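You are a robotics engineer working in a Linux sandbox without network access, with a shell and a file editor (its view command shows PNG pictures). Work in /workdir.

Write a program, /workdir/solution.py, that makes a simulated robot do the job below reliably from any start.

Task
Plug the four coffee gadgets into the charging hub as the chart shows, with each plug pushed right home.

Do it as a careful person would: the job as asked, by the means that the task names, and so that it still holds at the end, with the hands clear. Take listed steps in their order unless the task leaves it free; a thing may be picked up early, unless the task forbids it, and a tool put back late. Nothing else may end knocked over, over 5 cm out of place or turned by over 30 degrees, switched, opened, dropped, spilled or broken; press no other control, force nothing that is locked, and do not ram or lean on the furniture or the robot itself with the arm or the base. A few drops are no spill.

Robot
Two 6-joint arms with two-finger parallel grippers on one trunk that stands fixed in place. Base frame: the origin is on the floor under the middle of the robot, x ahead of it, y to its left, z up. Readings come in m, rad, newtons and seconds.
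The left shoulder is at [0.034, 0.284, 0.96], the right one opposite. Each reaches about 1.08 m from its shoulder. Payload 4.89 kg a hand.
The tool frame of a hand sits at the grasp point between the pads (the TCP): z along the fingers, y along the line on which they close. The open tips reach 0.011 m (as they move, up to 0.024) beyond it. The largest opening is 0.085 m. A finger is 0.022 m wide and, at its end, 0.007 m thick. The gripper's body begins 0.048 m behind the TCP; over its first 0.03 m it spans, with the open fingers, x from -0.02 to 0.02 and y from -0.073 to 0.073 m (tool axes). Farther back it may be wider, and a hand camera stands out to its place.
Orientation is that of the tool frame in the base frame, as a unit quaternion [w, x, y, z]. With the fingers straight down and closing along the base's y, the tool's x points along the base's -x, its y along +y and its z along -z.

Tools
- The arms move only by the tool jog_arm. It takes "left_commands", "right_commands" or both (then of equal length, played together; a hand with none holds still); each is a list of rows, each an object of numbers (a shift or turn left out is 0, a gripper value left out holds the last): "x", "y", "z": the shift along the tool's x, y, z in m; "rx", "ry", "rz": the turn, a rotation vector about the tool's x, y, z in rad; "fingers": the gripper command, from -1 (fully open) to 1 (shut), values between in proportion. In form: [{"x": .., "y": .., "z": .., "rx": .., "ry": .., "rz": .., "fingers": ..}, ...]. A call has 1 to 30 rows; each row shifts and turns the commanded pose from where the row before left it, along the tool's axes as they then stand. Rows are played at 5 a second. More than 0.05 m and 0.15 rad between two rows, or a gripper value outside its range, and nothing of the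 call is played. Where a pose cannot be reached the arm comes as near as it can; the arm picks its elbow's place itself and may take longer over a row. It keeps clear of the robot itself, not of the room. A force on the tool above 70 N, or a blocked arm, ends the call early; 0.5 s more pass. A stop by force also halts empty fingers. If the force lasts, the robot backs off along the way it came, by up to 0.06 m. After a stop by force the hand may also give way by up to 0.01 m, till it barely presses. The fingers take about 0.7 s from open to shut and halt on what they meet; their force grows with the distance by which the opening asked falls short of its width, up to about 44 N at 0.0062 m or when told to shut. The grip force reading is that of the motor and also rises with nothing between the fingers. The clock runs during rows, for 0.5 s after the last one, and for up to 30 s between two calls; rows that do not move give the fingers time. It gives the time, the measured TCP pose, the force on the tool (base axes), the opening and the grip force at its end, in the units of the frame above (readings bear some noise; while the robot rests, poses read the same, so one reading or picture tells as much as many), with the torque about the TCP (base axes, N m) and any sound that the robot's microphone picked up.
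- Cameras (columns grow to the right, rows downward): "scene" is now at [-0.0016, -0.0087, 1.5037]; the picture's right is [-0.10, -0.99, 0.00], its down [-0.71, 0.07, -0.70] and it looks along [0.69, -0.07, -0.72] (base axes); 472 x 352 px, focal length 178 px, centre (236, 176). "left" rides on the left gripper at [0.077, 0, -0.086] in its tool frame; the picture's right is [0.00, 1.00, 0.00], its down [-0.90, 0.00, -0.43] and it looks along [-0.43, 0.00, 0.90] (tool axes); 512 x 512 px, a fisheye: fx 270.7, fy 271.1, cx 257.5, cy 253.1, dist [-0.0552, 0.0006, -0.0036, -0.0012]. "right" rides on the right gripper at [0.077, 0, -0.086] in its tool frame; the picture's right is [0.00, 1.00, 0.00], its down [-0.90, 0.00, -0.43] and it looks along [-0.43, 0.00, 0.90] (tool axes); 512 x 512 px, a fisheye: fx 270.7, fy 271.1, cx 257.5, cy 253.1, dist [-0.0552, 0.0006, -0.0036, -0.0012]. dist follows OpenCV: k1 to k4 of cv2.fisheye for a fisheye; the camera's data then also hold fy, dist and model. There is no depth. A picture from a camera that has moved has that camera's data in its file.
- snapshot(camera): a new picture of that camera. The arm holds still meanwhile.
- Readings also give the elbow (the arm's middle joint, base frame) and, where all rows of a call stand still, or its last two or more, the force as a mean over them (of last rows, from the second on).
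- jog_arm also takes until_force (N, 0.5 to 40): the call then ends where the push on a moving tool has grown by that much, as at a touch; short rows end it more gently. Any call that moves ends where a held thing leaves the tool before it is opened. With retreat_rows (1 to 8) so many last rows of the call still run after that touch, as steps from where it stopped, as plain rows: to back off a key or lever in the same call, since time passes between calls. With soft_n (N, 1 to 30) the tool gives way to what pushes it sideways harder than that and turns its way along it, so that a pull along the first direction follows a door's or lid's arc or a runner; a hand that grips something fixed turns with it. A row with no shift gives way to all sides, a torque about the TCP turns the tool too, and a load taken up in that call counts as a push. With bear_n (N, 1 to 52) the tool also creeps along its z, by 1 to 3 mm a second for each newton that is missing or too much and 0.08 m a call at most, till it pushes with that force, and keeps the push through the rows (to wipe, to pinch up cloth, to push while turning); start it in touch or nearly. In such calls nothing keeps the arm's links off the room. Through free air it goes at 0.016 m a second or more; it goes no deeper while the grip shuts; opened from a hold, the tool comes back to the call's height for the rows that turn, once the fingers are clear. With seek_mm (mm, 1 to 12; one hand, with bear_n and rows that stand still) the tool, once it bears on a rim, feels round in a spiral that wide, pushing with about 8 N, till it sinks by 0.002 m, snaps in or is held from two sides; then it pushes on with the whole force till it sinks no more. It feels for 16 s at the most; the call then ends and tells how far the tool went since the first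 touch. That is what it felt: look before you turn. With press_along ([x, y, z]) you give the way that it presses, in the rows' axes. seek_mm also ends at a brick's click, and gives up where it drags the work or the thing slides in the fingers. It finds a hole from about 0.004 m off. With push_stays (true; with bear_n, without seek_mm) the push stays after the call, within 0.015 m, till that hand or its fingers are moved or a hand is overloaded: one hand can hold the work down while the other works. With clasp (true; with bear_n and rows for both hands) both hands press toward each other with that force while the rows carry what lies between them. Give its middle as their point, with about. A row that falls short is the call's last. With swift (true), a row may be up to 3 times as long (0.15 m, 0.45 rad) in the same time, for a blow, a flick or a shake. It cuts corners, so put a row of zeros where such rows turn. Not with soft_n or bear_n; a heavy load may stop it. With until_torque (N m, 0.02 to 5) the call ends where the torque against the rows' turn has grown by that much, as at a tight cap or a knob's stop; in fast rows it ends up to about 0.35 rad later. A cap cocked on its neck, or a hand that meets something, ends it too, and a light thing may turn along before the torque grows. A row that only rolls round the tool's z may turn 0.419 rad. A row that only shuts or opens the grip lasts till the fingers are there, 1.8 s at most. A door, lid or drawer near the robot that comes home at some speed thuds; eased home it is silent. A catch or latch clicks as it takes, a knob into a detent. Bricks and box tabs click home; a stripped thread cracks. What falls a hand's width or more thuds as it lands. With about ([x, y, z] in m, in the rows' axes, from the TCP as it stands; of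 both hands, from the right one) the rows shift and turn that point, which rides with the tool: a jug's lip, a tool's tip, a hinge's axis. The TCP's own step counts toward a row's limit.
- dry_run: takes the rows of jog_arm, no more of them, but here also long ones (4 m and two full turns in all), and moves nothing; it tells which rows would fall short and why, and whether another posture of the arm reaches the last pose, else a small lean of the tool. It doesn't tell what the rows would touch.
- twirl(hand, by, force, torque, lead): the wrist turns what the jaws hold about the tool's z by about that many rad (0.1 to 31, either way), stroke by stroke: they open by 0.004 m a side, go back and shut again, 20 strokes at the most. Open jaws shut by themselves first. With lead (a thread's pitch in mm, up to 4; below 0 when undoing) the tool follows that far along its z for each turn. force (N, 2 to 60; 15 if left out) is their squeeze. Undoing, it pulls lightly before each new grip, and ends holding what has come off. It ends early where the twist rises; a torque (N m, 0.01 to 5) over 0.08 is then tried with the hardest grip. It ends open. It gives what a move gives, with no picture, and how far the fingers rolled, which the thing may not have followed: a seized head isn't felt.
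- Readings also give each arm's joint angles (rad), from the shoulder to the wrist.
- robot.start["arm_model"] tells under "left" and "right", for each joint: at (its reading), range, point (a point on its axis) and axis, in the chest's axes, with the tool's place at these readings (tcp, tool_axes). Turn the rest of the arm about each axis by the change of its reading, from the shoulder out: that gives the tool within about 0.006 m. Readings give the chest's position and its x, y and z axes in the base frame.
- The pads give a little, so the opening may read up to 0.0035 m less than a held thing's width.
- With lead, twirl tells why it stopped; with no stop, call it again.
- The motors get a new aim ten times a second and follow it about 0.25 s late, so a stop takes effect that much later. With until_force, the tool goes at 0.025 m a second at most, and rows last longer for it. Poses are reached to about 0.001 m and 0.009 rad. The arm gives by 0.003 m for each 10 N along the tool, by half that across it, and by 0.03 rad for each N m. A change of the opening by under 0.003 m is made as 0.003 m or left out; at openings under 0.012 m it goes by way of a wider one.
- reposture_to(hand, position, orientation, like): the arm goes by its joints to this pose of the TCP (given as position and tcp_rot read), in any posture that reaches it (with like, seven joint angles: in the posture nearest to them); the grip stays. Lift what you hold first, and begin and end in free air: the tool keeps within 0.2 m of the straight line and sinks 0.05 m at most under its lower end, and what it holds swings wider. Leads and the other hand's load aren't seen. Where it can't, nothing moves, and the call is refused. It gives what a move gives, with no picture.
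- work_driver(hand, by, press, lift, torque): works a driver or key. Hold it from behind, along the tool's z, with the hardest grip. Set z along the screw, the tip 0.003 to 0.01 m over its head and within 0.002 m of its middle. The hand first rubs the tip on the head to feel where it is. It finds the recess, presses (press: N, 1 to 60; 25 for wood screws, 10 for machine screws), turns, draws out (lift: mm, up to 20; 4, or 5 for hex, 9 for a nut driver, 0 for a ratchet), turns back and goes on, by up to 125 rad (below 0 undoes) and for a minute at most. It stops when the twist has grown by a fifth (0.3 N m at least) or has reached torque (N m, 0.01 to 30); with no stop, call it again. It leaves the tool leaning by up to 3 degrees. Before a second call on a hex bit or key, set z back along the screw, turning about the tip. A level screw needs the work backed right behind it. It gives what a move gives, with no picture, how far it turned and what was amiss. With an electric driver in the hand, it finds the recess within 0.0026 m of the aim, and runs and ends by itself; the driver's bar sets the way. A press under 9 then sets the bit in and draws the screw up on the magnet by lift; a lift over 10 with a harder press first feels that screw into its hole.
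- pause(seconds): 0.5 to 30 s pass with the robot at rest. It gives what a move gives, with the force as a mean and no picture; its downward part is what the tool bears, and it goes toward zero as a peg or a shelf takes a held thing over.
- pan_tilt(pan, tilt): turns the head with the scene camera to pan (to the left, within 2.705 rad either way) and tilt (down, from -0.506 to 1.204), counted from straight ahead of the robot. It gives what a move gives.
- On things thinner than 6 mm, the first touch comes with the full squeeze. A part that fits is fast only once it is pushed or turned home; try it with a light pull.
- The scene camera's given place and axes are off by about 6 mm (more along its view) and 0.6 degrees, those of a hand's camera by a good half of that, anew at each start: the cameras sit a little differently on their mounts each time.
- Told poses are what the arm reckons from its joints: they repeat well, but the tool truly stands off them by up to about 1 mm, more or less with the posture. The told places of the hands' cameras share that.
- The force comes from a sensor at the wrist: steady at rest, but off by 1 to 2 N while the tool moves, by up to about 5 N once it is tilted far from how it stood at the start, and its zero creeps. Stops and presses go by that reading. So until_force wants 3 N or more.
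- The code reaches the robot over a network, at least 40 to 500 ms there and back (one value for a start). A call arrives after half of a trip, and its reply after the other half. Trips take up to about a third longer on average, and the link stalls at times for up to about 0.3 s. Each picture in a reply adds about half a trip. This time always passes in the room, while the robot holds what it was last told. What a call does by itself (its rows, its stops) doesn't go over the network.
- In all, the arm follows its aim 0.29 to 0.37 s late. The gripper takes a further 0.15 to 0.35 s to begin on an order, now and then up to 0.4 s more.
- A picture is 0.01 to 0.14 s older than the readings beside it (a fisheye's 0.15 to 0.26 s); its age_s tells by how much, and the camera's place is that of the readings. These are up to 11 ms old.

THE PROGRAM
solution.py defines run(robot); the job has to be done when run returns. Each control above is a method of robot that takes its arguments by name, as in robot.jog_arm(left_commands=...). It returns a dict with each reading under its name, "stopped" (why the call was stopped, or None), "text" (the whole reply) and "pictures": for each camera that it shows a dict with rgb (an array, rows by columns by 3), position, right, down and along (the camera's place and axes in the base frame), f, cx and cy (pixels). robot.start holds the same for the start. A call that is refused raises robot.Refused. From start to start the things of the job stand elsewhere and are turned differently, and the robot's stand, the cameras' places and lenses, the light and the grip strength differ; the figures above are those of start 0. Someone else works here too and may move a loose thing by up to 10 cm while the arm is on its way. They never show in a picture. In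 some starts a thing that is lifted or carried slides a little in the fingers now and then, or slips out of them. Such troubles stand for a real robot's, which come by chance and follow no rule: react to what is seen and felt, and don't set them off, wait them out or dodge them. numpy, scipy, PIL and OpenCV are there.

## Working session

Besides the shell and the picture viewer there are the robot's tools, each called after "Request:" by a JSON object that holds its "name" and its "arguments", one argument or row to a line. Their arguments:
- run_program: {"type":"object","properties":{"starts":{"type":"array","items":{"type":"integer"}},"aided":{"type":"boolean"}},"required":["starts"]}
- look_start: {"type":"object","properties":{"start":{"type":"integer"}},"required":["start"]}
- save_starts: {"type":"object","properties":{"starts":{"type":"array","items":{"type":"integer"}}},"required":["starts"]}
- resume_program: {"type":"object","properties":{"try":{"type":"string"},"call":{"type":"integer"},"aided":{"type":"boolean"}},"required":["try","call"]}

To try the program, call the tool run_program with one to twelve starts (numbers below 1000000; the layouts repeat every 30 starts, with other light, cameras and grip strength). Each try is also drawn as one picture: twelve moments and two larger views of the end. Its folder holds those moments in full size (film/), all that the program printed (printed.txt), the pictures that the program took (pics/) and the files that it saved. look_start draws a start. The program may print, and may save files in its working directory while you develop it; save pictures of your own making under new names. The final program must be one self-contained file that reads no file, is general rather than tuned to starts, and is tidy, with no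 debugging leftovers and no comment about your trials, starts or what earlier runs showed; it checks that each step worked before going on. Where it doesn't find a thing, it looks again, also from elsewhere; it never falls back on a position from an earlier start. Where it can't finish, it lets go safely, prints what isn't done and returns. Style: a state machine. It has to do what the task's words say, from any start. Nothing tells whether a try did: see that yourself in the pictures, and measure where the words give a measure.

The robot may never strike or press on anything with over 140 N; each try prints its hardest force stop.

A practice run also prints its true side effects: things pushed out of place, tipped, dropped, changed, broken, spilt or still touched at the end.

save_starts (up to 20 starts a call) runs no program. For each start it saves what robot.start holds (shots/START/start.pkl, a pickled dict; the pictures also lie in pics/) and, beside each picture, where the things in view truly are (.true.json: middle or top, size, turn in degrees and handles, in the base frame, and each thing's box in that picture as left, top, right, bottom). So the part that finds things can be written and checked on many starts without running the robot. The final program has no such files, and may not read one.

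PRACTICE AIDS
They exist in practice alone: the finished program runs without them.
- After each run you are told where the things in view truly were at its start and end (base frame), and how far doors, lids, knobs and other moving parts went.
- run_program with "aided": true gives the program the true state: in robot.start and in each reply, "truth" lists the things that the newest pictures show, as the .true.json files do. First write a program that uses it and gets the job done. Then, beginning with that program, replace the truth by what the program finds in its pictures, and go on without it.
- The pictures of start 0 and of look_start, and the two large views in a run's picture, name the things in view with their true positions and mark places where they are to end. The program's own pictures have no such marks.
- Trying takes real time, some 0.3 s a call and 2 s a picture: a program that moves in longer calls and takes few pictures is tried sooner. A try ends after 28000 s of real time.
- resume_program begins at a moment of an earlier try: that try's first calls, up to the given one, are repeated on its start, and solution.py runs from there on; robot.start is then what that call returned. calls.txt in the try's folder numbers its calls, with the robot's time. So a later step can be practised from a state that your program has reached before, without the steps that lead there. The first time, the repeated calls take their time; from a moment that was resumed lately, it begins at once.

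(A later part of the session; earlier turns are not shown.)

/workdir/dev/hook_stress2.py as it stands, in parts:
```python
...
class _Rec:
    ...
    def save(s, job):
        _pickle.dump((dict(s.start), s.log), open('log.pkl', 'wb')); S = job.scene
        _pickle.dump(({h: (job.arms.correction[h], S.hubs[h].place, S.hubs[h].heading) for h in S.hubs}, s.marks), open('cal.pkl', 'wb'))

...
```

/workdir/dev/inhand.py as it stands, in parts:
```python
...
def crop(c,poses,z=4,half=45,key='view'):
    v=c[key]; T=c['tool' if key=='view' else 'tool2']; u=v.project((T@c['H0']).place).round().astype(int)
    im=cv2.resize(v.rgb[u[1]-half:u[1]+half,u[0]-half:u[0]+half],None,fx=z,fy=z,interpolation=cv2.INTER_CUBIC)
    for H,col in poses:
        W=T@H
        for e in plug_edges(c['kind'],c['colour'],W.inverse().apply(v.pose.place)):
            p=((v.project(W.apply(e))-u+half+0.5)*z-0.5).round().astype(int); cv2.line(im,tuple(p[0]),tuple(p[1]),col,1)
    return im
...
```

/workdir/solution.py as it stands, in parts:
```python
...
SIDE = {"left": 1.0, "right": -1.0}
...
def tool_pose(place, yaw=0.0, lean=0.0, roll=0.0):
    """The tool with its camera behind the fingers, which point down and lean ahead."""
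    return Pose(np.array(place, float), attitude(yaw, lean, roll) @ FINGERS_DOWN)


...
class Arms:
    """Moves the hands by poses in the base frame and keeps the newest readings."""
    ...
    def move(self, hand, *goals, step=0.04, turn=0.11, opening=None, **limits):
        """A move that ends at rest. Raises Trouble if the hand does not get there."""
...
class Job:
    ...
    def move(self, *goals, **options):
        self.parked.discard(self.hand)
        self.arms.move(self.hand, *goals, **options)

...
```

View /tmp/end1023.png

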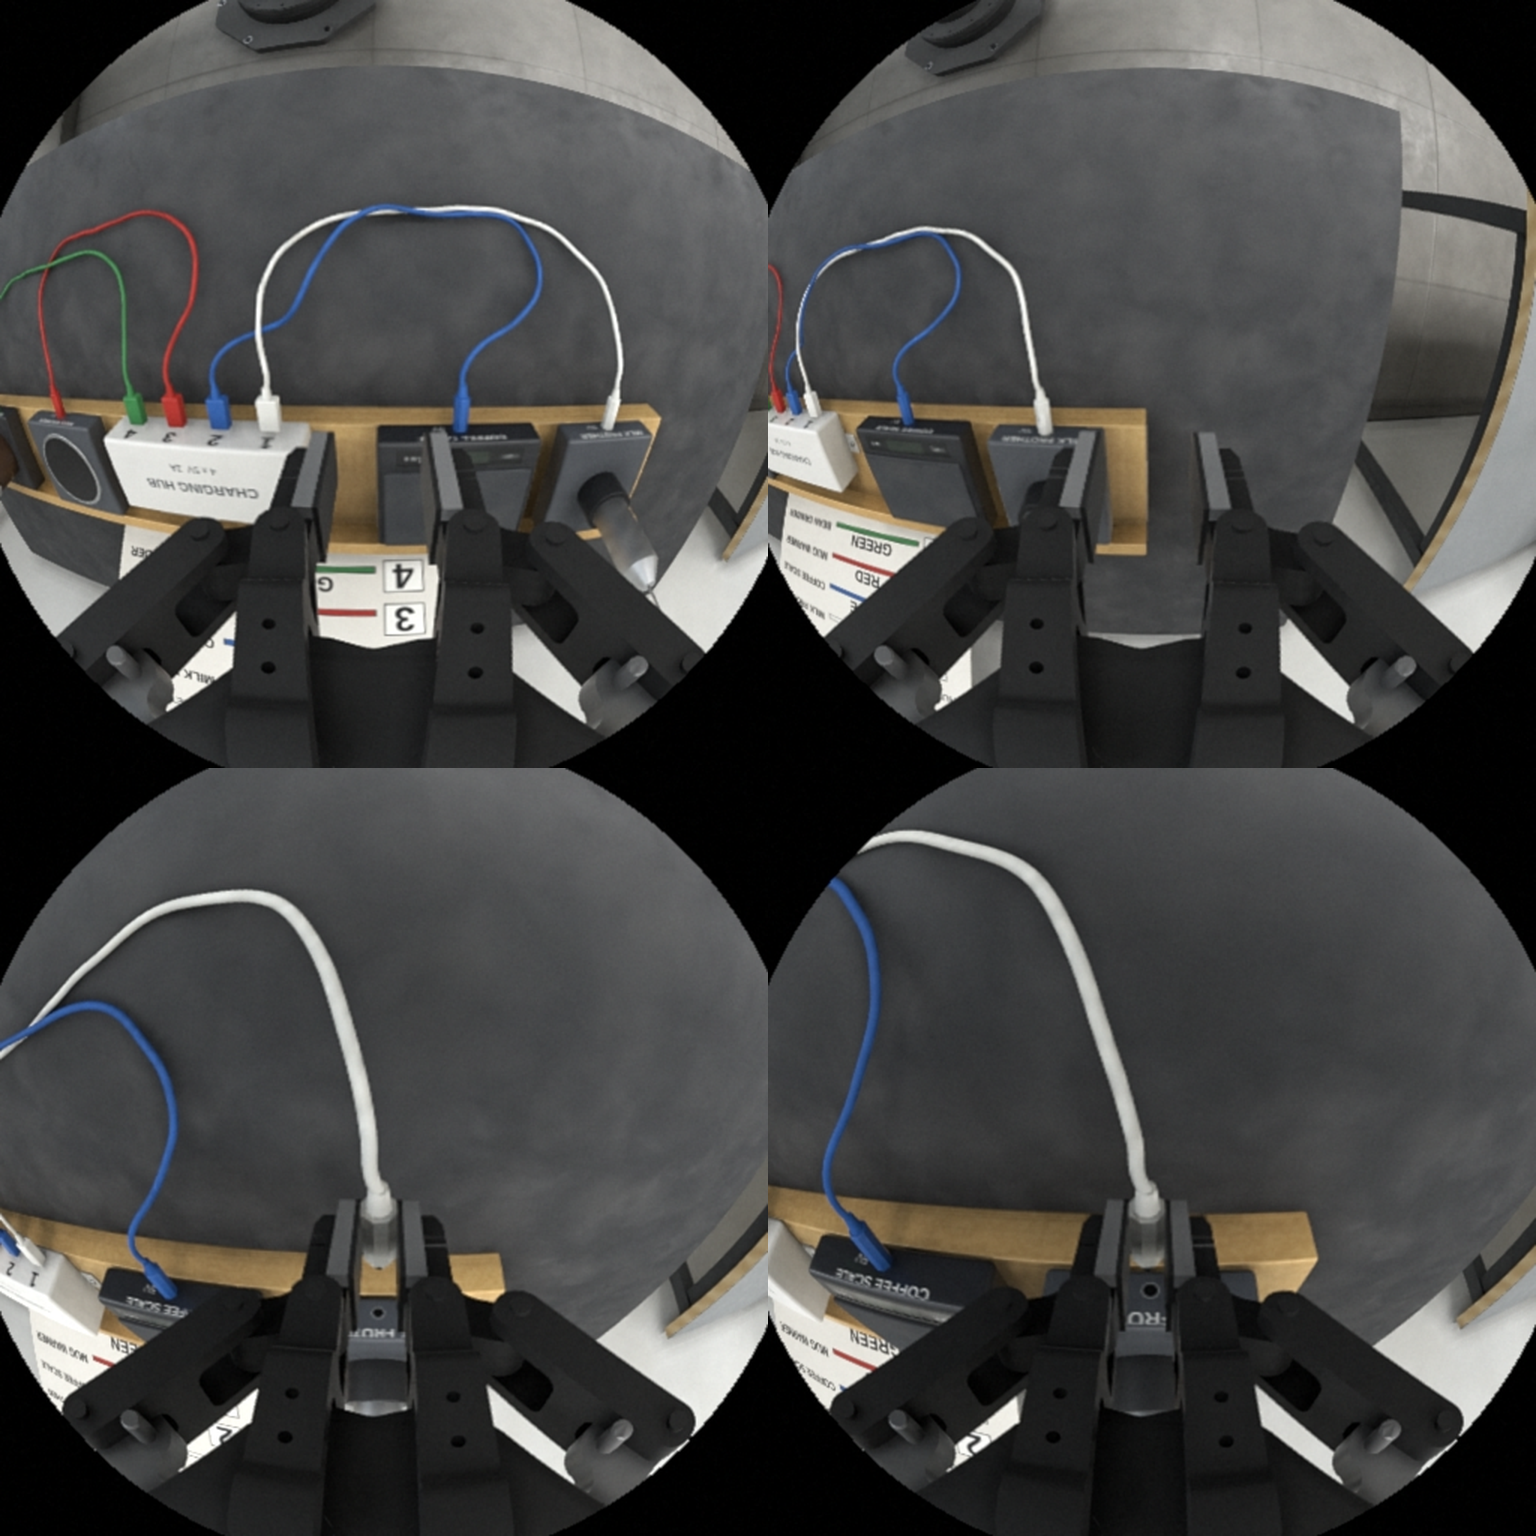

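```bash
cd /workdir && cp solution.py old/solution_final_026.py && md5sum old/solution_final_026.py && cat > dev/inspect_end.py <<'EOF'


def run(robot):
    """Looks at the finished work from close by and prints the true places."""
    arms = Arms(robot)
    things = {}
    for hand, ys in (("left", (0.4, 0.25, 0.1)), ("right", (-0.1, -0.25, -0.4))):
        for y in ys:
            arms.move(hand, tool_pose([0.76, y, 0.92], 0.0, 0.7))
            reply = robot.snapshot(camera=hand)
            truth = reply.get("truth")
            for thing in (truth if isinstance(truth, list) else [truth]):
                things[str(thing.get("name"))] = {k: v for k, v in thing.items() if "box" not in k}
        arms.move(hand, tool_pose([0.55, 0.42 * SIDE[hand], 1.02], 0.0, 0.3))
    for name in sorted(things):
        print(things[name])
EOF
cat src/[a-x]_*.py dev/inspect_end.py > solution.py; ls shots | head -3; cat $(ls shots/*/pics/*scene*.true.json | head -1) | head -c 700; for s in 027_start1013 028_start1025 028_start1029 027_start1012 028_start1021; do tail -1 runs/$s/calls.txt; done
```

```text
1e79875d6bf66f1b819d44d1ebcebb85  old/solution_final_026.py
0
1
10
{"time_s": 0.0, "things": [{"name": "white lead", "centre": [0.666, -0.045, 0.742], "corners": [[0.639, 0.039, 0.742], [0.616, -0.116, 0.742], [0.754, -0.097, 0.746], [0.764, -0.018, 0.745]], "top_z": 0.746, "box": [215, 174, 248, 195]}, {"name": "flat white plug", "centre": [0.785, -0.021, 0.745], "size": [0.017, 0.011, 0.046], "yaw": -97.0, "tilt": 90, "foot_top_z": [0.74, 0.751]}, {"name": "round white plug", "centre": [0.775, -0.1, 0.746], "size": [0.012, 0.012, 0.046], "yaw": -97.0, "tilt": 90, "foot_top_z": [0.74, 0.752]}, {"name": "blue lead", "centre": [0.663, 0.27, 0.744], "corners": [[0.753, 0.324, 0.745],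 [0.605, 0.327, 0.742], [0.624, 0.192, 0.746], [0.763, 0.244, 0.747]], "top_z382 881.1 s jog_arm
354 803.6 s jog_arm
414 864.5 s jog_arm
359 756.8 s jog_arm
360 759.8 s jog_arm
```

Request:
{"name": "resume_program", "arguments": {
  "try": "028_start1023",
  "call": 478,
  "aided": true
}}

```text
start 1023: the program ran to its end; ended at 1097 s after 14 calls; force stops 0; side effects: none; picture: runs/029_start1023/film.png
truly, at the start (base frame, m): white lead middle [0.679, 0.003, 0.742]; flat white plug middle [0.794, 0.044, 0.745], turned -89.0 degrees; round white plug middle [0.795, -0.036, 0.746], turned -89.0 degrees; blue lead middle [0.559, 0.328, 0.725]; flat blue plug middle [0.671, 0.355, 0.746], turned -96.0 degrees; round blue plug middle [0.67, 0.264, 0.746], turned -105.0 degrees; red lead middle [0.597, -0.29, 0.74]; flat red plug middle [0.676, -0.197, 0.745], turned -59.0 degrees; round red plug middle [0.717, -0.265, 0.746], turned -59.0 degrees; green lead middle [0.643, 0.244, 0.743]; flat green plug middle [0.765, 0.251, 0.745], turned -107.0 degrees; round green plug middle [0.742, 0.174, 0.746], turned -107.0 degrees; bean grinder middle [0.896, -0.255, 0.86], turned -92.0 degrees
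truly, at the end (base frame, m): white lead middle [0.742, 0.303, 0.759]; flat white plug middle [0.851, 0.166, 0.785], turned 90.0 degrees; round white plug middle [0.852, 0.45, 0.783], turned 90.0 degrees; blue lead middle [0.753, 0.267, 0.768]; flat blue plug middle [0.851, 0.122, 0.785], turned -90.0 degrees; round blue plug middle [0.85, 0.314, 0.782], turned 90.0 degrees; red lead middle [0.737, -0.001, 0.756]; flat red plug middle [0.851, 0.078, 0.785], turned -90.0 degrees; round red plug middle [0.852, -0.088, 0.783], turned -90.0 degrees; green lead middle [0.744, -0.107, 0.757]; flat green plug middle [0.851, 0.034, 0.785], turned -90.0 degrees; round green plug middle [0.852, -0.254, 0.783], turned -90.0 degrees; milk frother middle [0.923, 0.45, 0.885], turned -90.0 degrees; bean grinder middle [0.923, -0.254, 0.861], turned -90.0 degrees
'yaw': -90.0, 'tilt': 0, 'foot_top_z': [0.77, 0.952]}
{'name': 'blue lead', 'centre': [0.753, 0.267, 0.768], 'corners': [[0.829, 0.314, 0.782], [0.71, 0.357, 0.742], [0.804, 0.128, 0.779], [0.83, 0.122, 0.784]], 'top_z': 0.796}
{'name': 'charging chart', 'centre': [1.134, 0.124, 0.873], 'size': [0.42, 0.193, 0.265], 'yaw': -87.0, 'tilt': 0, 'foot_top_z': [0.74, 1.005]}
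{'name': 'coffee scale', 'centre': [0.921, 0.315, 0.788], 'size': [0.13, 0.115, 0.036], 'yaw': -89.0, 'tilt': 0, 'foot_top_z': [0.77, 0.806]}
{'name': 'flat blue plug', 'centre': [0.851, 0.122, 0.785], 'size': [0.017, 0.011, 0.046], 'yaw': -90.0, 'tilt': 91, 'foot_top_z': [0.778, 0.791]}
{'name': 'flat green plug', 'centre': [0.851, 0.034, 0.785], 'size': [0.017, 0.011, 0.046], 'yaw': -90.0, 'tilt': 90, 'foot_top_z': [0.779, 0.791]}
{'name': 'flat red plug', 'centre': [0.851, 0.078, 0.785], 'size': [0.017, 0.011, 0.046], 'yaw': -90.0, 'tilt': 91, 'foot_top_z': [0.778, 0.791]}
{'name': 'flat white plug', 'centre': [0.851, 0.166, 0.785], 'size': [0.017, 0.011, 0.046], 'yaw': 90.0, 'tilt': 91, 'foot_top_z': [0.779, 0.791]}
{'name': 'green lead', 'centre': [0.744, -0.107, 0.757], 'corners': [[0.83, 0.034, 0.785], [0.729, 0.018, 0.753], [0.739, -0.235, 0.751], [0.831, -0.255, 0.783]], 'top_z': 0.785}
{'name': 'milk frother', 'centre': [0.923, 0.45, 0.885], 'size': [0.095, 0.115, 0.23], 'yaw': -90.0, 'tilt': 0, 'foot_top_z': [0.77, 1.0]}
{'name': 'mug warmer', 'centre': [0.923, -0.088, 0.787], 'size': [0.12, 0.115, 0.034], 'yaw': -90.0, 'tilt': 0, 'foot_top_z': [0.77, 0.804]}
{'name': 'red lead', 'centre': [0.737, -0.001, 0.756], 'corners': [[0.83, 0.078, 0.784], [0.705, 0.092, 0.746], [0.712, -0.097, 0.744], [0.831, -0.088, 0.783]], 'top_z': 0.784}
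{'name': 'round blue plug', 'centre': [0.85, 0.314, 0.782], 'size': [0.012, 0.012, 0.046], 'yaw': 90.0, 'tilt': 92, 'foot_top_z': [0.775, 0.79]}
{'name': 'round green plug', 'centre': [0.852, -0.254, 0.783], 'size': [0.012, 0.012, 0.046], 'yaw': -90.0, 'tilt': 91, 'foot_top_z': [0.776, 0.789]}
{'name': 'round red plug', 'centre': [0.852, -0.088, 0.783], 'size': [0.012, 0.012, 0.046], 'yaw': -90.0, 'tilt': 90, 'foot_top_z': [0.776, 0.79]}
{'name': 'round white plug', 'centre': [0.852, 0.45, 0.783], 'size': [0.012, 0.012, 0.046], 'yaw': 90.0, 'tilt': 90, 'foot_top_z': [0.776, 0.79]}
{'name': 'white lead', 'centre': [0.742, 0.303, 0.759], 'corners': [[0.831, 0.45, 0.783], [0.74, 0.426, 0.755], [0.729, 0.181, 0.759], [0.83, 0.166, 0.785]], 'top_z': 0.786}
```

Request:
{"name": "resume_program", "arguments": {
  "try": "027_start1013",
  "call": 382,
  "aided": true
}}

```text
start 1013: the program ran to its end; ended at 903 s after 14 calls; force stops 0; side effects: none; picture: runs/030_start1013/film.png
truly, at the start (base frame, m): white lead middle [0.698, 0.135, 0.742]; flat white plug middle [0.819, 0.118, 0.745], turned -117.0 degrees; round white plug middle [0.783, 0.047, 0.746], turned -117.0 degrees; blue lead middle [0.642, 0.306, 0.743]; flat blue plug middle [0.74, 0.377, 0.745], turned -74.0 degrees; round blue plug middle [0.763, 0.301, 0.746], turned -73.0 degrees; red lead middle [0.589, -0.131, 0.738]; flat red plug middle [0.71, -0.14, 0.745], turned -113.0 degrees; round red plug middle [0.678, -0.213, 0.746], turned -113.0 degrees; green lead middle [0.687, 0.233, 0.743]; flat green plug middle [0.809, 0.241, 0.745], turned -105.0 degrees; round green plug middle [0.788, 0.164, 0.746], turned -105.0 degrees; coffee scale middle [0.893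, 0.298, 0.787], turned -89.0 degrees; milk frother middle [0.912, 0.443, 0.885], turned -101.0 degrees; bean grinder middle [0.891, -0.229, 0.86], turned -86.0 degrees
truly, at the end (base frame, m): white lead middle [0.748, 0.331, 0.768]; flat white plug middle [0.851, 0.166, 0.785], turned -90.0 degrees; round white plug middle [0.852, 0.444, 0.783], turned 91.0 degrees; blue lead middle [0.738, 0.234, 0.775]; flat blue plug middle [0.851, 0.122, 0.785], turned -90.0 degrees; round blue plug middle [0.852, 0.298, 0.783], turned 90.0 degrees; red lead middle [0.737, -0.003, 0.757]; flat red plug middle [0.851, 0.078, 0.785], turned -90.0 degrees; round red plug middle [0.852, -0.09, 0.783], turned -90.0 degrees; green lead middle [0.741, -0.095, 0.757]; flat green plug middle [0.851, 0.034, 0.785], turned -90.0 degrees; round green plug middle [0.852, -0.232, 0.783], turned -90.0 degrees; milk frother middle [0.923, 0.444, 0.885], turned -90.0 degrees
w': -90.0, 'tilt': 0, 'foot_top_z': [0.77, 0.952]}
{'name': 'blue lead', 'centre': [0.738, 0.234, 0.775], 'corners': [[0.696, 0.308, 0.743], [0.685, 0.184, 0.785], [0.83, 0.122, 0.785], [0.831, 0.298, 0.783]], 'top_z': 0.817}
{'name': 'charging chart', 'centre': [1.16, 0.024, 0.873], 'size': [0.42, 0.193, 0.265], 'yaw': -90.0, 'tilt': 0, 'foot_top_z': [0.74, 1.005]}
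{'name': 'coffee scale', 'centre': [0.923, 0.298, 0.788], 'size': [0.13, 0.115, 0.036], 'yaw': -90.0, 'tilt': 0, 'foot_top_z': [0.77, 0.806]}
{'name': 'flat blue plug', 'centre': [0.851, 0.122, 0.785], 'size': [0.017, 0.011, 0.046], 'yaw': -90.0, 'tilt': 89, 'foot_top_z': [0.779, 0.791]}
{'name': 'flat green plug', 'centre': [0.851, 0.034, 0.785], 'size': [0.017, 0.011, 0.046], 'yaw': -90.0, 'tilt': 90, 'foot_top_z': [0.779, 0.791]}
{'name': 'flat red plug', 'centre': [0.851, 0.078, 0.785], 'size': [0.017, 0.011, 0.046], 'yaw': -90.0, 'tilt': 90, 'foot_top_z': [0.779, 0.791]}
{'name': 'flat white plug', 'centre': [0.851, 0.166, 0.785], 'size': [0.017, 0.011, 0.046], 'yaw': -90.0, 'tilt': 90, 'foot_top_z': [0.779, 0.791]}
{'name': 'green lead', 'centre': [0.741, -0.095, 0.757], 'corners': [[0.83, 0.034, 0.785], [0.721, 0.022, 0.75], [0.738, -0.219, 0.751], [0.831, -0.232, 0.783]], 'top_z': 0.785}
{'name': 'milk frother', 'centre': [0.923, 0.444, 0.885], 'size': [0.095, 0.115, 0.23], 'yaw': -90.0, 'tilt': 0, 'foot_top_z': [0.77, 1.0]}
{'name': 'mug warmer', 'centre': [0.923, -0.09, 0.787], 'size': [0.12, 0.115, 0.034], 'yaw': -90.0, 'tilt': 0, 'foot_top_z': [0.77, 0.804]}
{'name': 'red lead', 'centre': [0.737, -0.003, 0.757], 'corners': [[0.83, 0.078, 0.785], [0.708, 0.094, 0.748], [0.711, -0.099, 0.745], [0.831, -0.09, 0.783]], 'top_z': 0.785}
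{'name': 'round blue plug', 'centre': [0.852, 0.298, 0.783], 'size': [0.012, 0.012, 0.046], 'yaw': 90.0, 'tilt': 90, 'foot_top_z': [0.776, 0.79]}
{'name': 'round green plug', 'centre': [0.852, -0.232, 0.783], 'size': [0.012, 0.012, 0.046], 'yaw': -90.0, 'tilt': 90, 'foot_top_z': [0.776, 0.789]}
{'name': 'round red plug', 'centre': [0.852, -0.09, 0.783], 'size': [0.012, 0.012, 0.046], 'yaw': -90.0, 'tilt': 91, 'foot_top_z': [0.777, 0.789]}
{'name': 'round white plug', 'centre': [0.852, 0.444, 0.783], 'size': [0.012, 0.012, 0.046], 'yaw': 91.0, 'tilt': 89, 'foot_top_z': [0.776, 0.79]}
{'name': 'white lead', 'centre': [0.748, 0.331, 0.768], 'corners': [[0.831, 0.444, 0.784], [0.725, 0.444, 0.749], [0.804, 0.172, 0.781], [0.83, 0.166, 0.785]], 'top_z': 0.795}
```

Request:
{"name": "resume_program", "arguments": {
  "try": "028_start1025",
  "call": 354,
  "aided": true
}}

```text
start 1025: the program ran to its end; ended at 826 s after 14 calls; force stops 0; side effects: none; picture: runs/031_start1025/film.png
truly, at the start (base frame, m): white lead middle [0.643, -0.012, 0.742]; flat white plug middle [0.726, 0.077, 0.745], turned -62.0 degrees; round white plug middle [0.763, 0.007, 0.746], turned -62.0 degrees; blue lead middle [0.59, 0.424, 0.737]; flat blue plug middle [0.704, 0.466, 0.745], turned -89.0 degrees; round blue plug middle [0.706, 0.387, 0.746], turned -89.0 degrees; red lead middle [0.673, -0.293, 0.742]; flat red plug middle [0.766, -0.213, 0.745], turned -68.0 degrees; round red plug middle [0.796, -0.287, 0.746], turned -68.0 degrees; green lead middle [0.692, 0.261, 0.742]; flat green plug middle [0.807, 0.303, 0.745], turned -89.0 degrees; round green plug middle [0.809, 0.223, 0.746], turned -89.0 degrees; bean grinder middle [0.89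, -0.227, 0.86], turned -90.0 degrees
truly, at the end (base frame, m): white lead middle [0.749, 0.334, 0.768]; flat white plug middle [0.851, 0.166, 0.785], turned -90.0 degrees; round white plug middle [0.852, 0.447, 0.783], turned 90.0 degrees; blue lead middle [0.738, 0.235, 0.774]; flat blue plug middle [0.851, 0.122, 0.785], turned -90.0 degrees; round blue plug middle [0.852, 0.299, 0.783], turned 90.0 degrees; red lead middle [0.737, -0.003, 0.757]; flat red plug middle [0.851, 0.078, 0.785], turned -90.0 degrees; round red plug middle [0.852, -0.09, 0.783], turned -90.0 degrees; green lead middle [0.741, -0.094, 0.757]; flat green plug middle [0.851, 0.034, 0.785], turned -90.0 degrees; round green plug middle [0.852, -0.226, 0.783], turned -90.0 degrees; milk frother middle [0.923, 0.447, 0.885], turned -90.0 degrees
w': -90.0, 'tilt': 0, 'foot_top_z': [0.77, 0.952]}
{'name': 'blue lead', 'centre': [0.738, 0.235, 0.774], 'corners': [[0.696, 0.31, 0.743], [0.686, 0.185, 0.784], [0.83, 0.122, 0.785], [0.831, 0.299, 0.783]], 'top_z': 0.816}
{'name': 'charging chart', 'centre': [1.143, 0.112, 0.873], 'size': [0.42, 0.193, 0.265], 'yaw': -95.0, 'tilt': 0, 'foot_top_z': [0.74, 1.005]}
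{'name': 'coffee scale', 'centre': [0.923, 0.299, 0.788], 'size': [0.13, 0.115, 0.036], 'yaw': -90.0, 'tilt': 0, 'foot_top_z': [0.77, 0.806]}
{'name': 'flat blue plug', 'centre': [0.851, 0.122, 0.785], 'size': [0.017, 0.011, 0.046], 'yaw': -90.0, 'tilt': 90, 'foot_top_z': [0.779, 0.791]}
{'name': 'flat green plug', 'centre': [0.851, 0.034, 0.785], 'size': [0.017, 0.011, 0.046], 'yaw': -90.0, 'tilt': 90, 'foot_top_z': [0.779, 0.791]}
{'name': 'flat red plug', 'centre': [0.851, 0.078, 0.785], 'size': [0.017, 0.011, 0.046], 'yaw': -90.0, 'tilt': 89, 'foot_top_z': [0.779, 0.791]}
{'name': 'flat white plug', 'centre': [0.851, 0.166, 0.785], 'size': [0.017, 0.011, 0.046], 'yaw': -90.0, 'tilt': 90, 'foot_top_z': [0.779, 0.791]}
{'name': 'green lead', 'centre': [0.741, -0.094, 0.757], 'corners': [[0.83, 0.034, 0.785], [0.724, 0.025, 0.752], [0.734, -0.216, 0.751], [0.831, -0.226, 0.783]], 'top_z': 0.785}
{'name': 'milk frother', 'centre': [0.923, 0.447, 0.885], 'size': [0.095, 0.115, 0.23], 'yaw': -90.0, 'tilt': 0, 'foot_top_z': [0.77, 1.0]}
{'name': 'mug warmer', 'centre': [0.923, -0.09, 0.787], 'size': [0.12, 0.115, 0.034], 'yaw': -90.0, 'tilt': 0, 'foot_top_z': [0.77, 0.804]}
{'name': 'red lead', 'centre': [0.737, -0.003, 0.757], 'corners': [[0.83, 0.078, 0.785], [0.708, 0.093, 0.748], [0.711, -0.1, 0.745], [0.831, -0.09, 0.783]], 'top_z': 0.785}
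{'name': 'round blue plug', 'centre': [0.852, 0.299, 0.783], 'size': [0.012, 0.012, 0.046], 'yaw': 90.0, 'tilt': 90, 'foot_top_z': [0.777, 0.79]}
{'name': 'round green plug', 'centre': [0.852, -0.226, 0.783], 'size': [0.012, 0.012, 0.046], 'yaw': -90.0, 'tilt': 90, 'foot_top_z': [0.777, 0.789]}
{'name': 'round red plug', 'centre': [0.852, -0.09, 0.783], 'size': [0.012, 0.012, 0.046], 'yaw': -90.0, 'tilt': 90, 'foot_top_z': [0.777, 0.789]}
{'name': 'round white plug', 'centre': [0.852, 0.447, 0.783], 'size': [0.012, 0.012, 0.046], 'yaw': 90.0, 'tilt': 90, 'foot_top_z': [0.776, 0.789]}
{'name': 'white lead', 'centre': [0.749, 0.334, 0.768], 'corners': [[0.831, 0.447, 0.783], [0.725, 0.447, 0.748], [0.804, 0.172, 0.781], [0.83, 0.166, 0.785]], 'top_z': 0.794}
```

Request:
{"name": "resume_program", "arguments": {
  "try": "028_start1021",
  "call": 360,
  "aided": true
}}

```text
start 1021: the program ran to its end; ended at 780 s after 14 calls; force stops 0; side effects: none; picture: runs/032_start1021/film.png
truly, at the start (base frame, m): white lead middle [0.644, 0.059, 0.744]; flat white plug middle [0.761, 0.023, 0.746], turned -127.0 degrees; round white plug middle [0.714, -0.041, 0.746], turned -126.0 degrees; blue lead middle [0.636, 0.238, 0.743]; flat blue plug middle [0.737, 0.308, 0.745], turned -74.0 degrees; round blue plug middle [0.757, 0.23, 0.747], turned -73.0 degrees; red lead middle [0.614, -0.234, 0.741]; flat red plug middle [0.736, -0.248, 0.745], turned -116.0 degrees; round red plug middle [0.701, -0.32, 0.746], turned -116.0 degrees; green lead middle [0.681, 0.121, 0.743]; flat green plug middle [0.796, 0.164, 0.745], turned -88.0 degrees; round green plug middle [0.798, 0.085, 0.746], turned -89.0 degrees; bean grinder middle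 [0.902, -0.351, 0.861], turned -86.0 degrees; milk frother middle [0.914, 0.34, 0.885], turned -94.0 degrees; mug warmer middle [0.9, -0.208, 0.787], turned -96.0 degrees; coffee scale middle [0.915, 0.204, 0.788], turned -87.0 degrees
truly, at the end (base frame, m): white lead middle [0.748, 0.23, 0.768]; flat white plug middle [0.851, 0.066, 0.785], turned -90.0 degrees; round white plug middle [0.852, 0.341, 0.783], turned 90.0 degrees; blue lead middle [0.738, 0.11, 0.759]; flat blue plug middle [0.851, 0.022, 0.785], turned 90.0 degrees; round blue plug middle [0.852, 0.204, 0.783], turned 90.0 degrees; red lead middle [0.737, -0.115, 0.755]; flat red plug middle [0.851, -0.022, 0.785], turned -90.0 degrees; round red plug middle [0.851, -0.215, 0.782], turned -90.0 degrees; green lead middle [0.744, -0.206, 0.757]; flat green plug middle [0.851, -0.066, 0.785], turned -90.0 degrees; round green plug middle [0.852, -0.352, 0.783], turned -90.0 degrees; bean grinder middle [0.923, -0.352, 0.861], turned -90.0 degrees; milk frother middle [0.923, 0.341, 0.885], turned -90.0 degrees
90.0, 'tilt': 0, 'foot_top_z': [0.77, 0.952]}
{'name': 'blue lead', 'centre': [0.738, 0.11, 0.759], 'corners': [[0.831, 0.204, 0.783], [0.713, 0.209, 0.749], [0.718, 0.004, 0.753], [0.83, 0.022, 0.785]], 'top_z': 0.786}
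{'name': 'charging chart', 'centre': [1.14, -0.092, 0.873], 'size': [0.42, 0.193, 0.265], 'yaw': -90.0, 'tilt': 0, 'foot_top_z': [0.74, 1.005]}
{'name': 'coffee scale', 'centre': [0.923, 0.204, 0.788], 'size': [0.13, 0.115, 0.036], 'yaw': -90.0, 'tilt': 0, 'foot_top_z': [0.77, 0.806]}
{'name': 'flat blue plug', 'centre': [0.851, 0.022, 0.785], 'size': [0.017, 0.011, 0.046], 'yaw': 90.0, 'tilt': 90, 'foot_top_z': [0.779, 0.791]}
{'name': 'flat green plug', 'centre': [0.851, -0.066, 0.785], 'size': [0.017, 0.011, 0.046], 'yaw': -90.0, 'tilt': 90, 'foot_top_z': [0.779, 0.791]}
{'name': 'flat red plug', 'centre': [0.851, -0.022, 0.785], 'size': [0.017, 0.011, 0.046], 'yaw': -90.0, 'tilt': 90, 'foot_top_z': [0.779, 0.791]}
{'name': 'flat white plug', 'centre': [0.851, 0.066, 0.785], 'size': [0.017, 0.011, 0.046], 'yaw': -90.0, 'tilt': 90, 'foot_top_z': [0.779, 0.791]}
{'name': 'green lead', 'centre': [0.744, -0.206, 0.757], 'corners': [[0.83, -0.066, 0.785], [0.73, -0.082, 0.751], [0.739, -0.334, 0.752], [0.831, -0.352, 0.783]], 'top_z': 0.785}
{'name': 'milk frother', 'centre': [0.923, 0.341, 0.885], 'size': [0.095, 0.115, 0.23], 'yaw': -90.0, 'tilt': 0, 'foot_top_z': [0.77, 1.0]}
{'name': 'mug warmer', 'centre': [0.923, -0.216, 0.787], 'size': [0.12, 0.115, 0.034], 'yaw': -90.0, 'tilt': 0, 'foot_top_z': [0.77, 0.804]}
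{'name': 'red lead', 'centre': [0.737, -0.115, 0.755], 'corners': [[0.83, -0.022, 0.785], [0.708, -0.016, 0.746], [0.716, -0.219, 0.744], [0.83, -0.215, 0.781]], 'top_z': 0.785}
{'name': 'round blue plug', 'centre': [0.852, 0.204, 0.783], 'size': [0.012, 0.012, 0.046], 'yaw': 90.0, 'tilt': 90, 'foot_top_z': [0.776, 0.79]}
{'name': 'round green plug', 'centre': [0.852, -0.352, 0.783], 'size': [0.012, 0.012, 0.046], 'yaw': -90.0, 'tilt': 90, 'foot_top_z': [0.777, 0.789]}
{'name': 'round red plug', 'centre': [0.851, -0.215, 0.782], 'size': [0.012, 0.012, 0.046], 'yaw': -90.0, 'tilt': 93, 'foot_top_z': [0.774, 0.79]}
{'name': 'round white plug', 'centre': [0.852, 0.341, 0.783], 'size': [0.012, 0.012, 0.046], 'yaw': 90.0, 'tilt': 90, 'foot_top_z': [0.776, 0.79]}
{'name': 'white lead', 'centre': [0.748, 0.23, 0.768], 'corners': [[0.831, 0.341, 0.783], [0.719, 0.337, 0.746], [0.804, 0.072, 0.781], [0.83, 0.066, 0.785]], 'top_z': 0.796}
```

```bash
cd /workdir && python3 -c "
from PIL import Image, ImageDraw
n=['341','343','354','356','402','404','412','414','424','426','434','436','447','449','461','463']
im=Image.new('RGB',(1600,1600))
for i,k in enumerate(n):
    p=Image.open(f'runs/028_start1023/pics/{k}_left.png').convert('RGB').resize((400,400),Image.LANCZOS)
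    ImageDraw.Draw(p).text((4,4),k,fill='yellow')
    im.paste(p,((i%4)*400,(i//4)*400))
im.save('/tmp/tr1023.png')
"; ls runs/028_start1029/pics | grep png | tr '\n' ' ' | sed 's/.png//g'
```

```text
000_left 000_right 000_scene 003_left 006_left 008_left 011_left 013_left 015_left 018_left 020_left 023_left 025_left 027_left 030_left 046_left 049_left 051_left 053_left 057_right 060_right 062_right 065_right 067_right 069_right 072_right 074_right 077_right 079_right 081_right 084_right 100_right 102_right 105_right 107_right 109_right 113_right 115_right 119_left 121_left 124_left 126_left 147_left 149_left 152_right 154_right 157_right 159_right 171_right 174_right 182_right 184_right 187_left 189_left 193_right 195_right 201_right 203_right 211_right 213_right 216_left 218_left 222_right 224_right 236_right 239_right 246_right 248_right 252_left 254_left 257_right 259_right 265_right 267_right 274_right 276_right 280_left 282_left 284_left 286_left 297_left 299_left 307_left 309_left 312_right 314_right 317_left 319_left 325_left 327_left 342_left 344_left 346_left 348_left 357_left 359_left 361_left 363_left 365_left 367_left 370_right 372_right 375_left 378_left 383_left 385_left 392_left 395_left 398_right 400_right 403_left 405_left 416_left 418_left 425_left 427_left 430_right 433_right 436_left 438_left 443_left 445_left 453_left 455_left 458_right 460_right 
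```

View /tmp/tr1023.png

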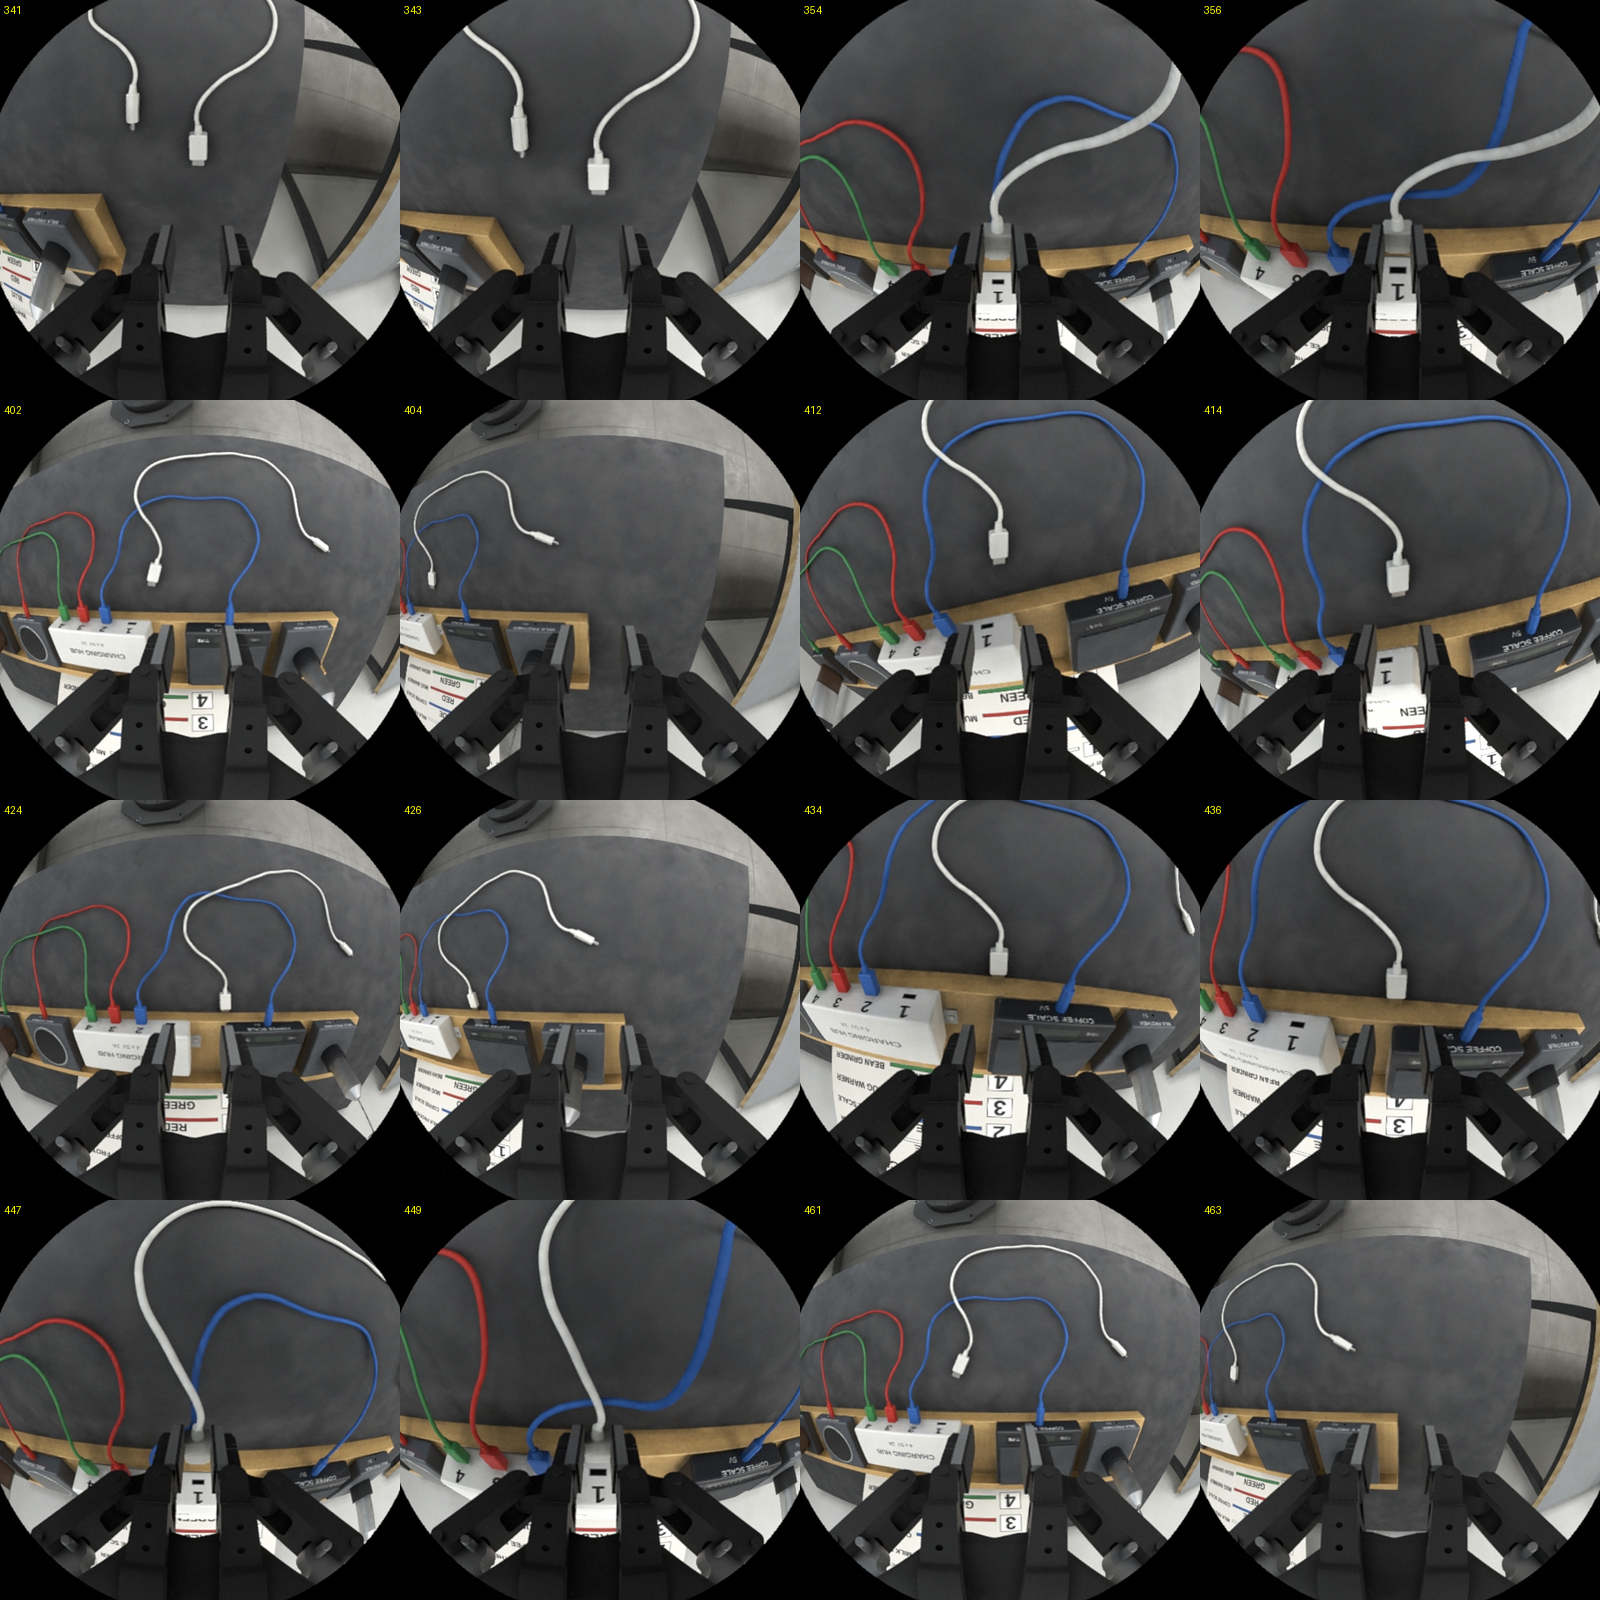

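```bash
cd /workdir && cp old/solution_final_026.py solution.py && md5sum solution.py runs/028_start1029/solution.py && python3 - <<'EOF'
from PIL import Image, ImageDraw
import glob, json, numpy as np, cv2, os
n=['325','327','342','344','346','348','365','367','383','385','392','395']
im=Image.new('RGB',(1440,1080))
for i,k in enumerate(n):
    p=Image.open(f'runs/028_start1029/pics/{k}_left.png').convert('RGB').resize((360,360),Image.LANCZOS)
    ImageDraw.Draw(p).text((4,4),k,fill='yellow')
    im.paste(p,((i%4)*360,(i//4)*360))
im.save('/tmp/tr1029.png')

# last near-hub right-hand survey view of each of the 30 tries
runs=sorted(glob.glob('runs/026_start10*')+glob.glob('runs/027_start10*')+glob.glob('runs/028_start10*'))
im=Image.new('RGB',(5*330,6*200))
for i,r in enumerate(runs):
    pics=sorted(glob.glob(r+'/pics/*_right.png'))
    p=Image.open(pics[-2]).convert('RGB').crop((120,190,450,390))
    ImageDraw.Draw(p).text((4,4),r[-4:],fill='yellow')
    im.paste(p,((i%5)*330,(i//5)*200))
im.save('/tmp/ends.png')
print(len(runs))
EOF
grep -L "^All eight plugs are home" runs/02[678]_start10*/printed.txt; grep -c Trouble runs/02[678]_start10*/printed.txt | grep -v ':0'
```

```text
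1e79875d6bf66f1b819d44d1ebcebb85  solution.py
1e79875d6bf66f1b819d44d1ebcebb85  runs/028_start1029/solution.py
30
runs/028_start1023/printed.txt:3
runs/028_start1029/printed.txt:1
```

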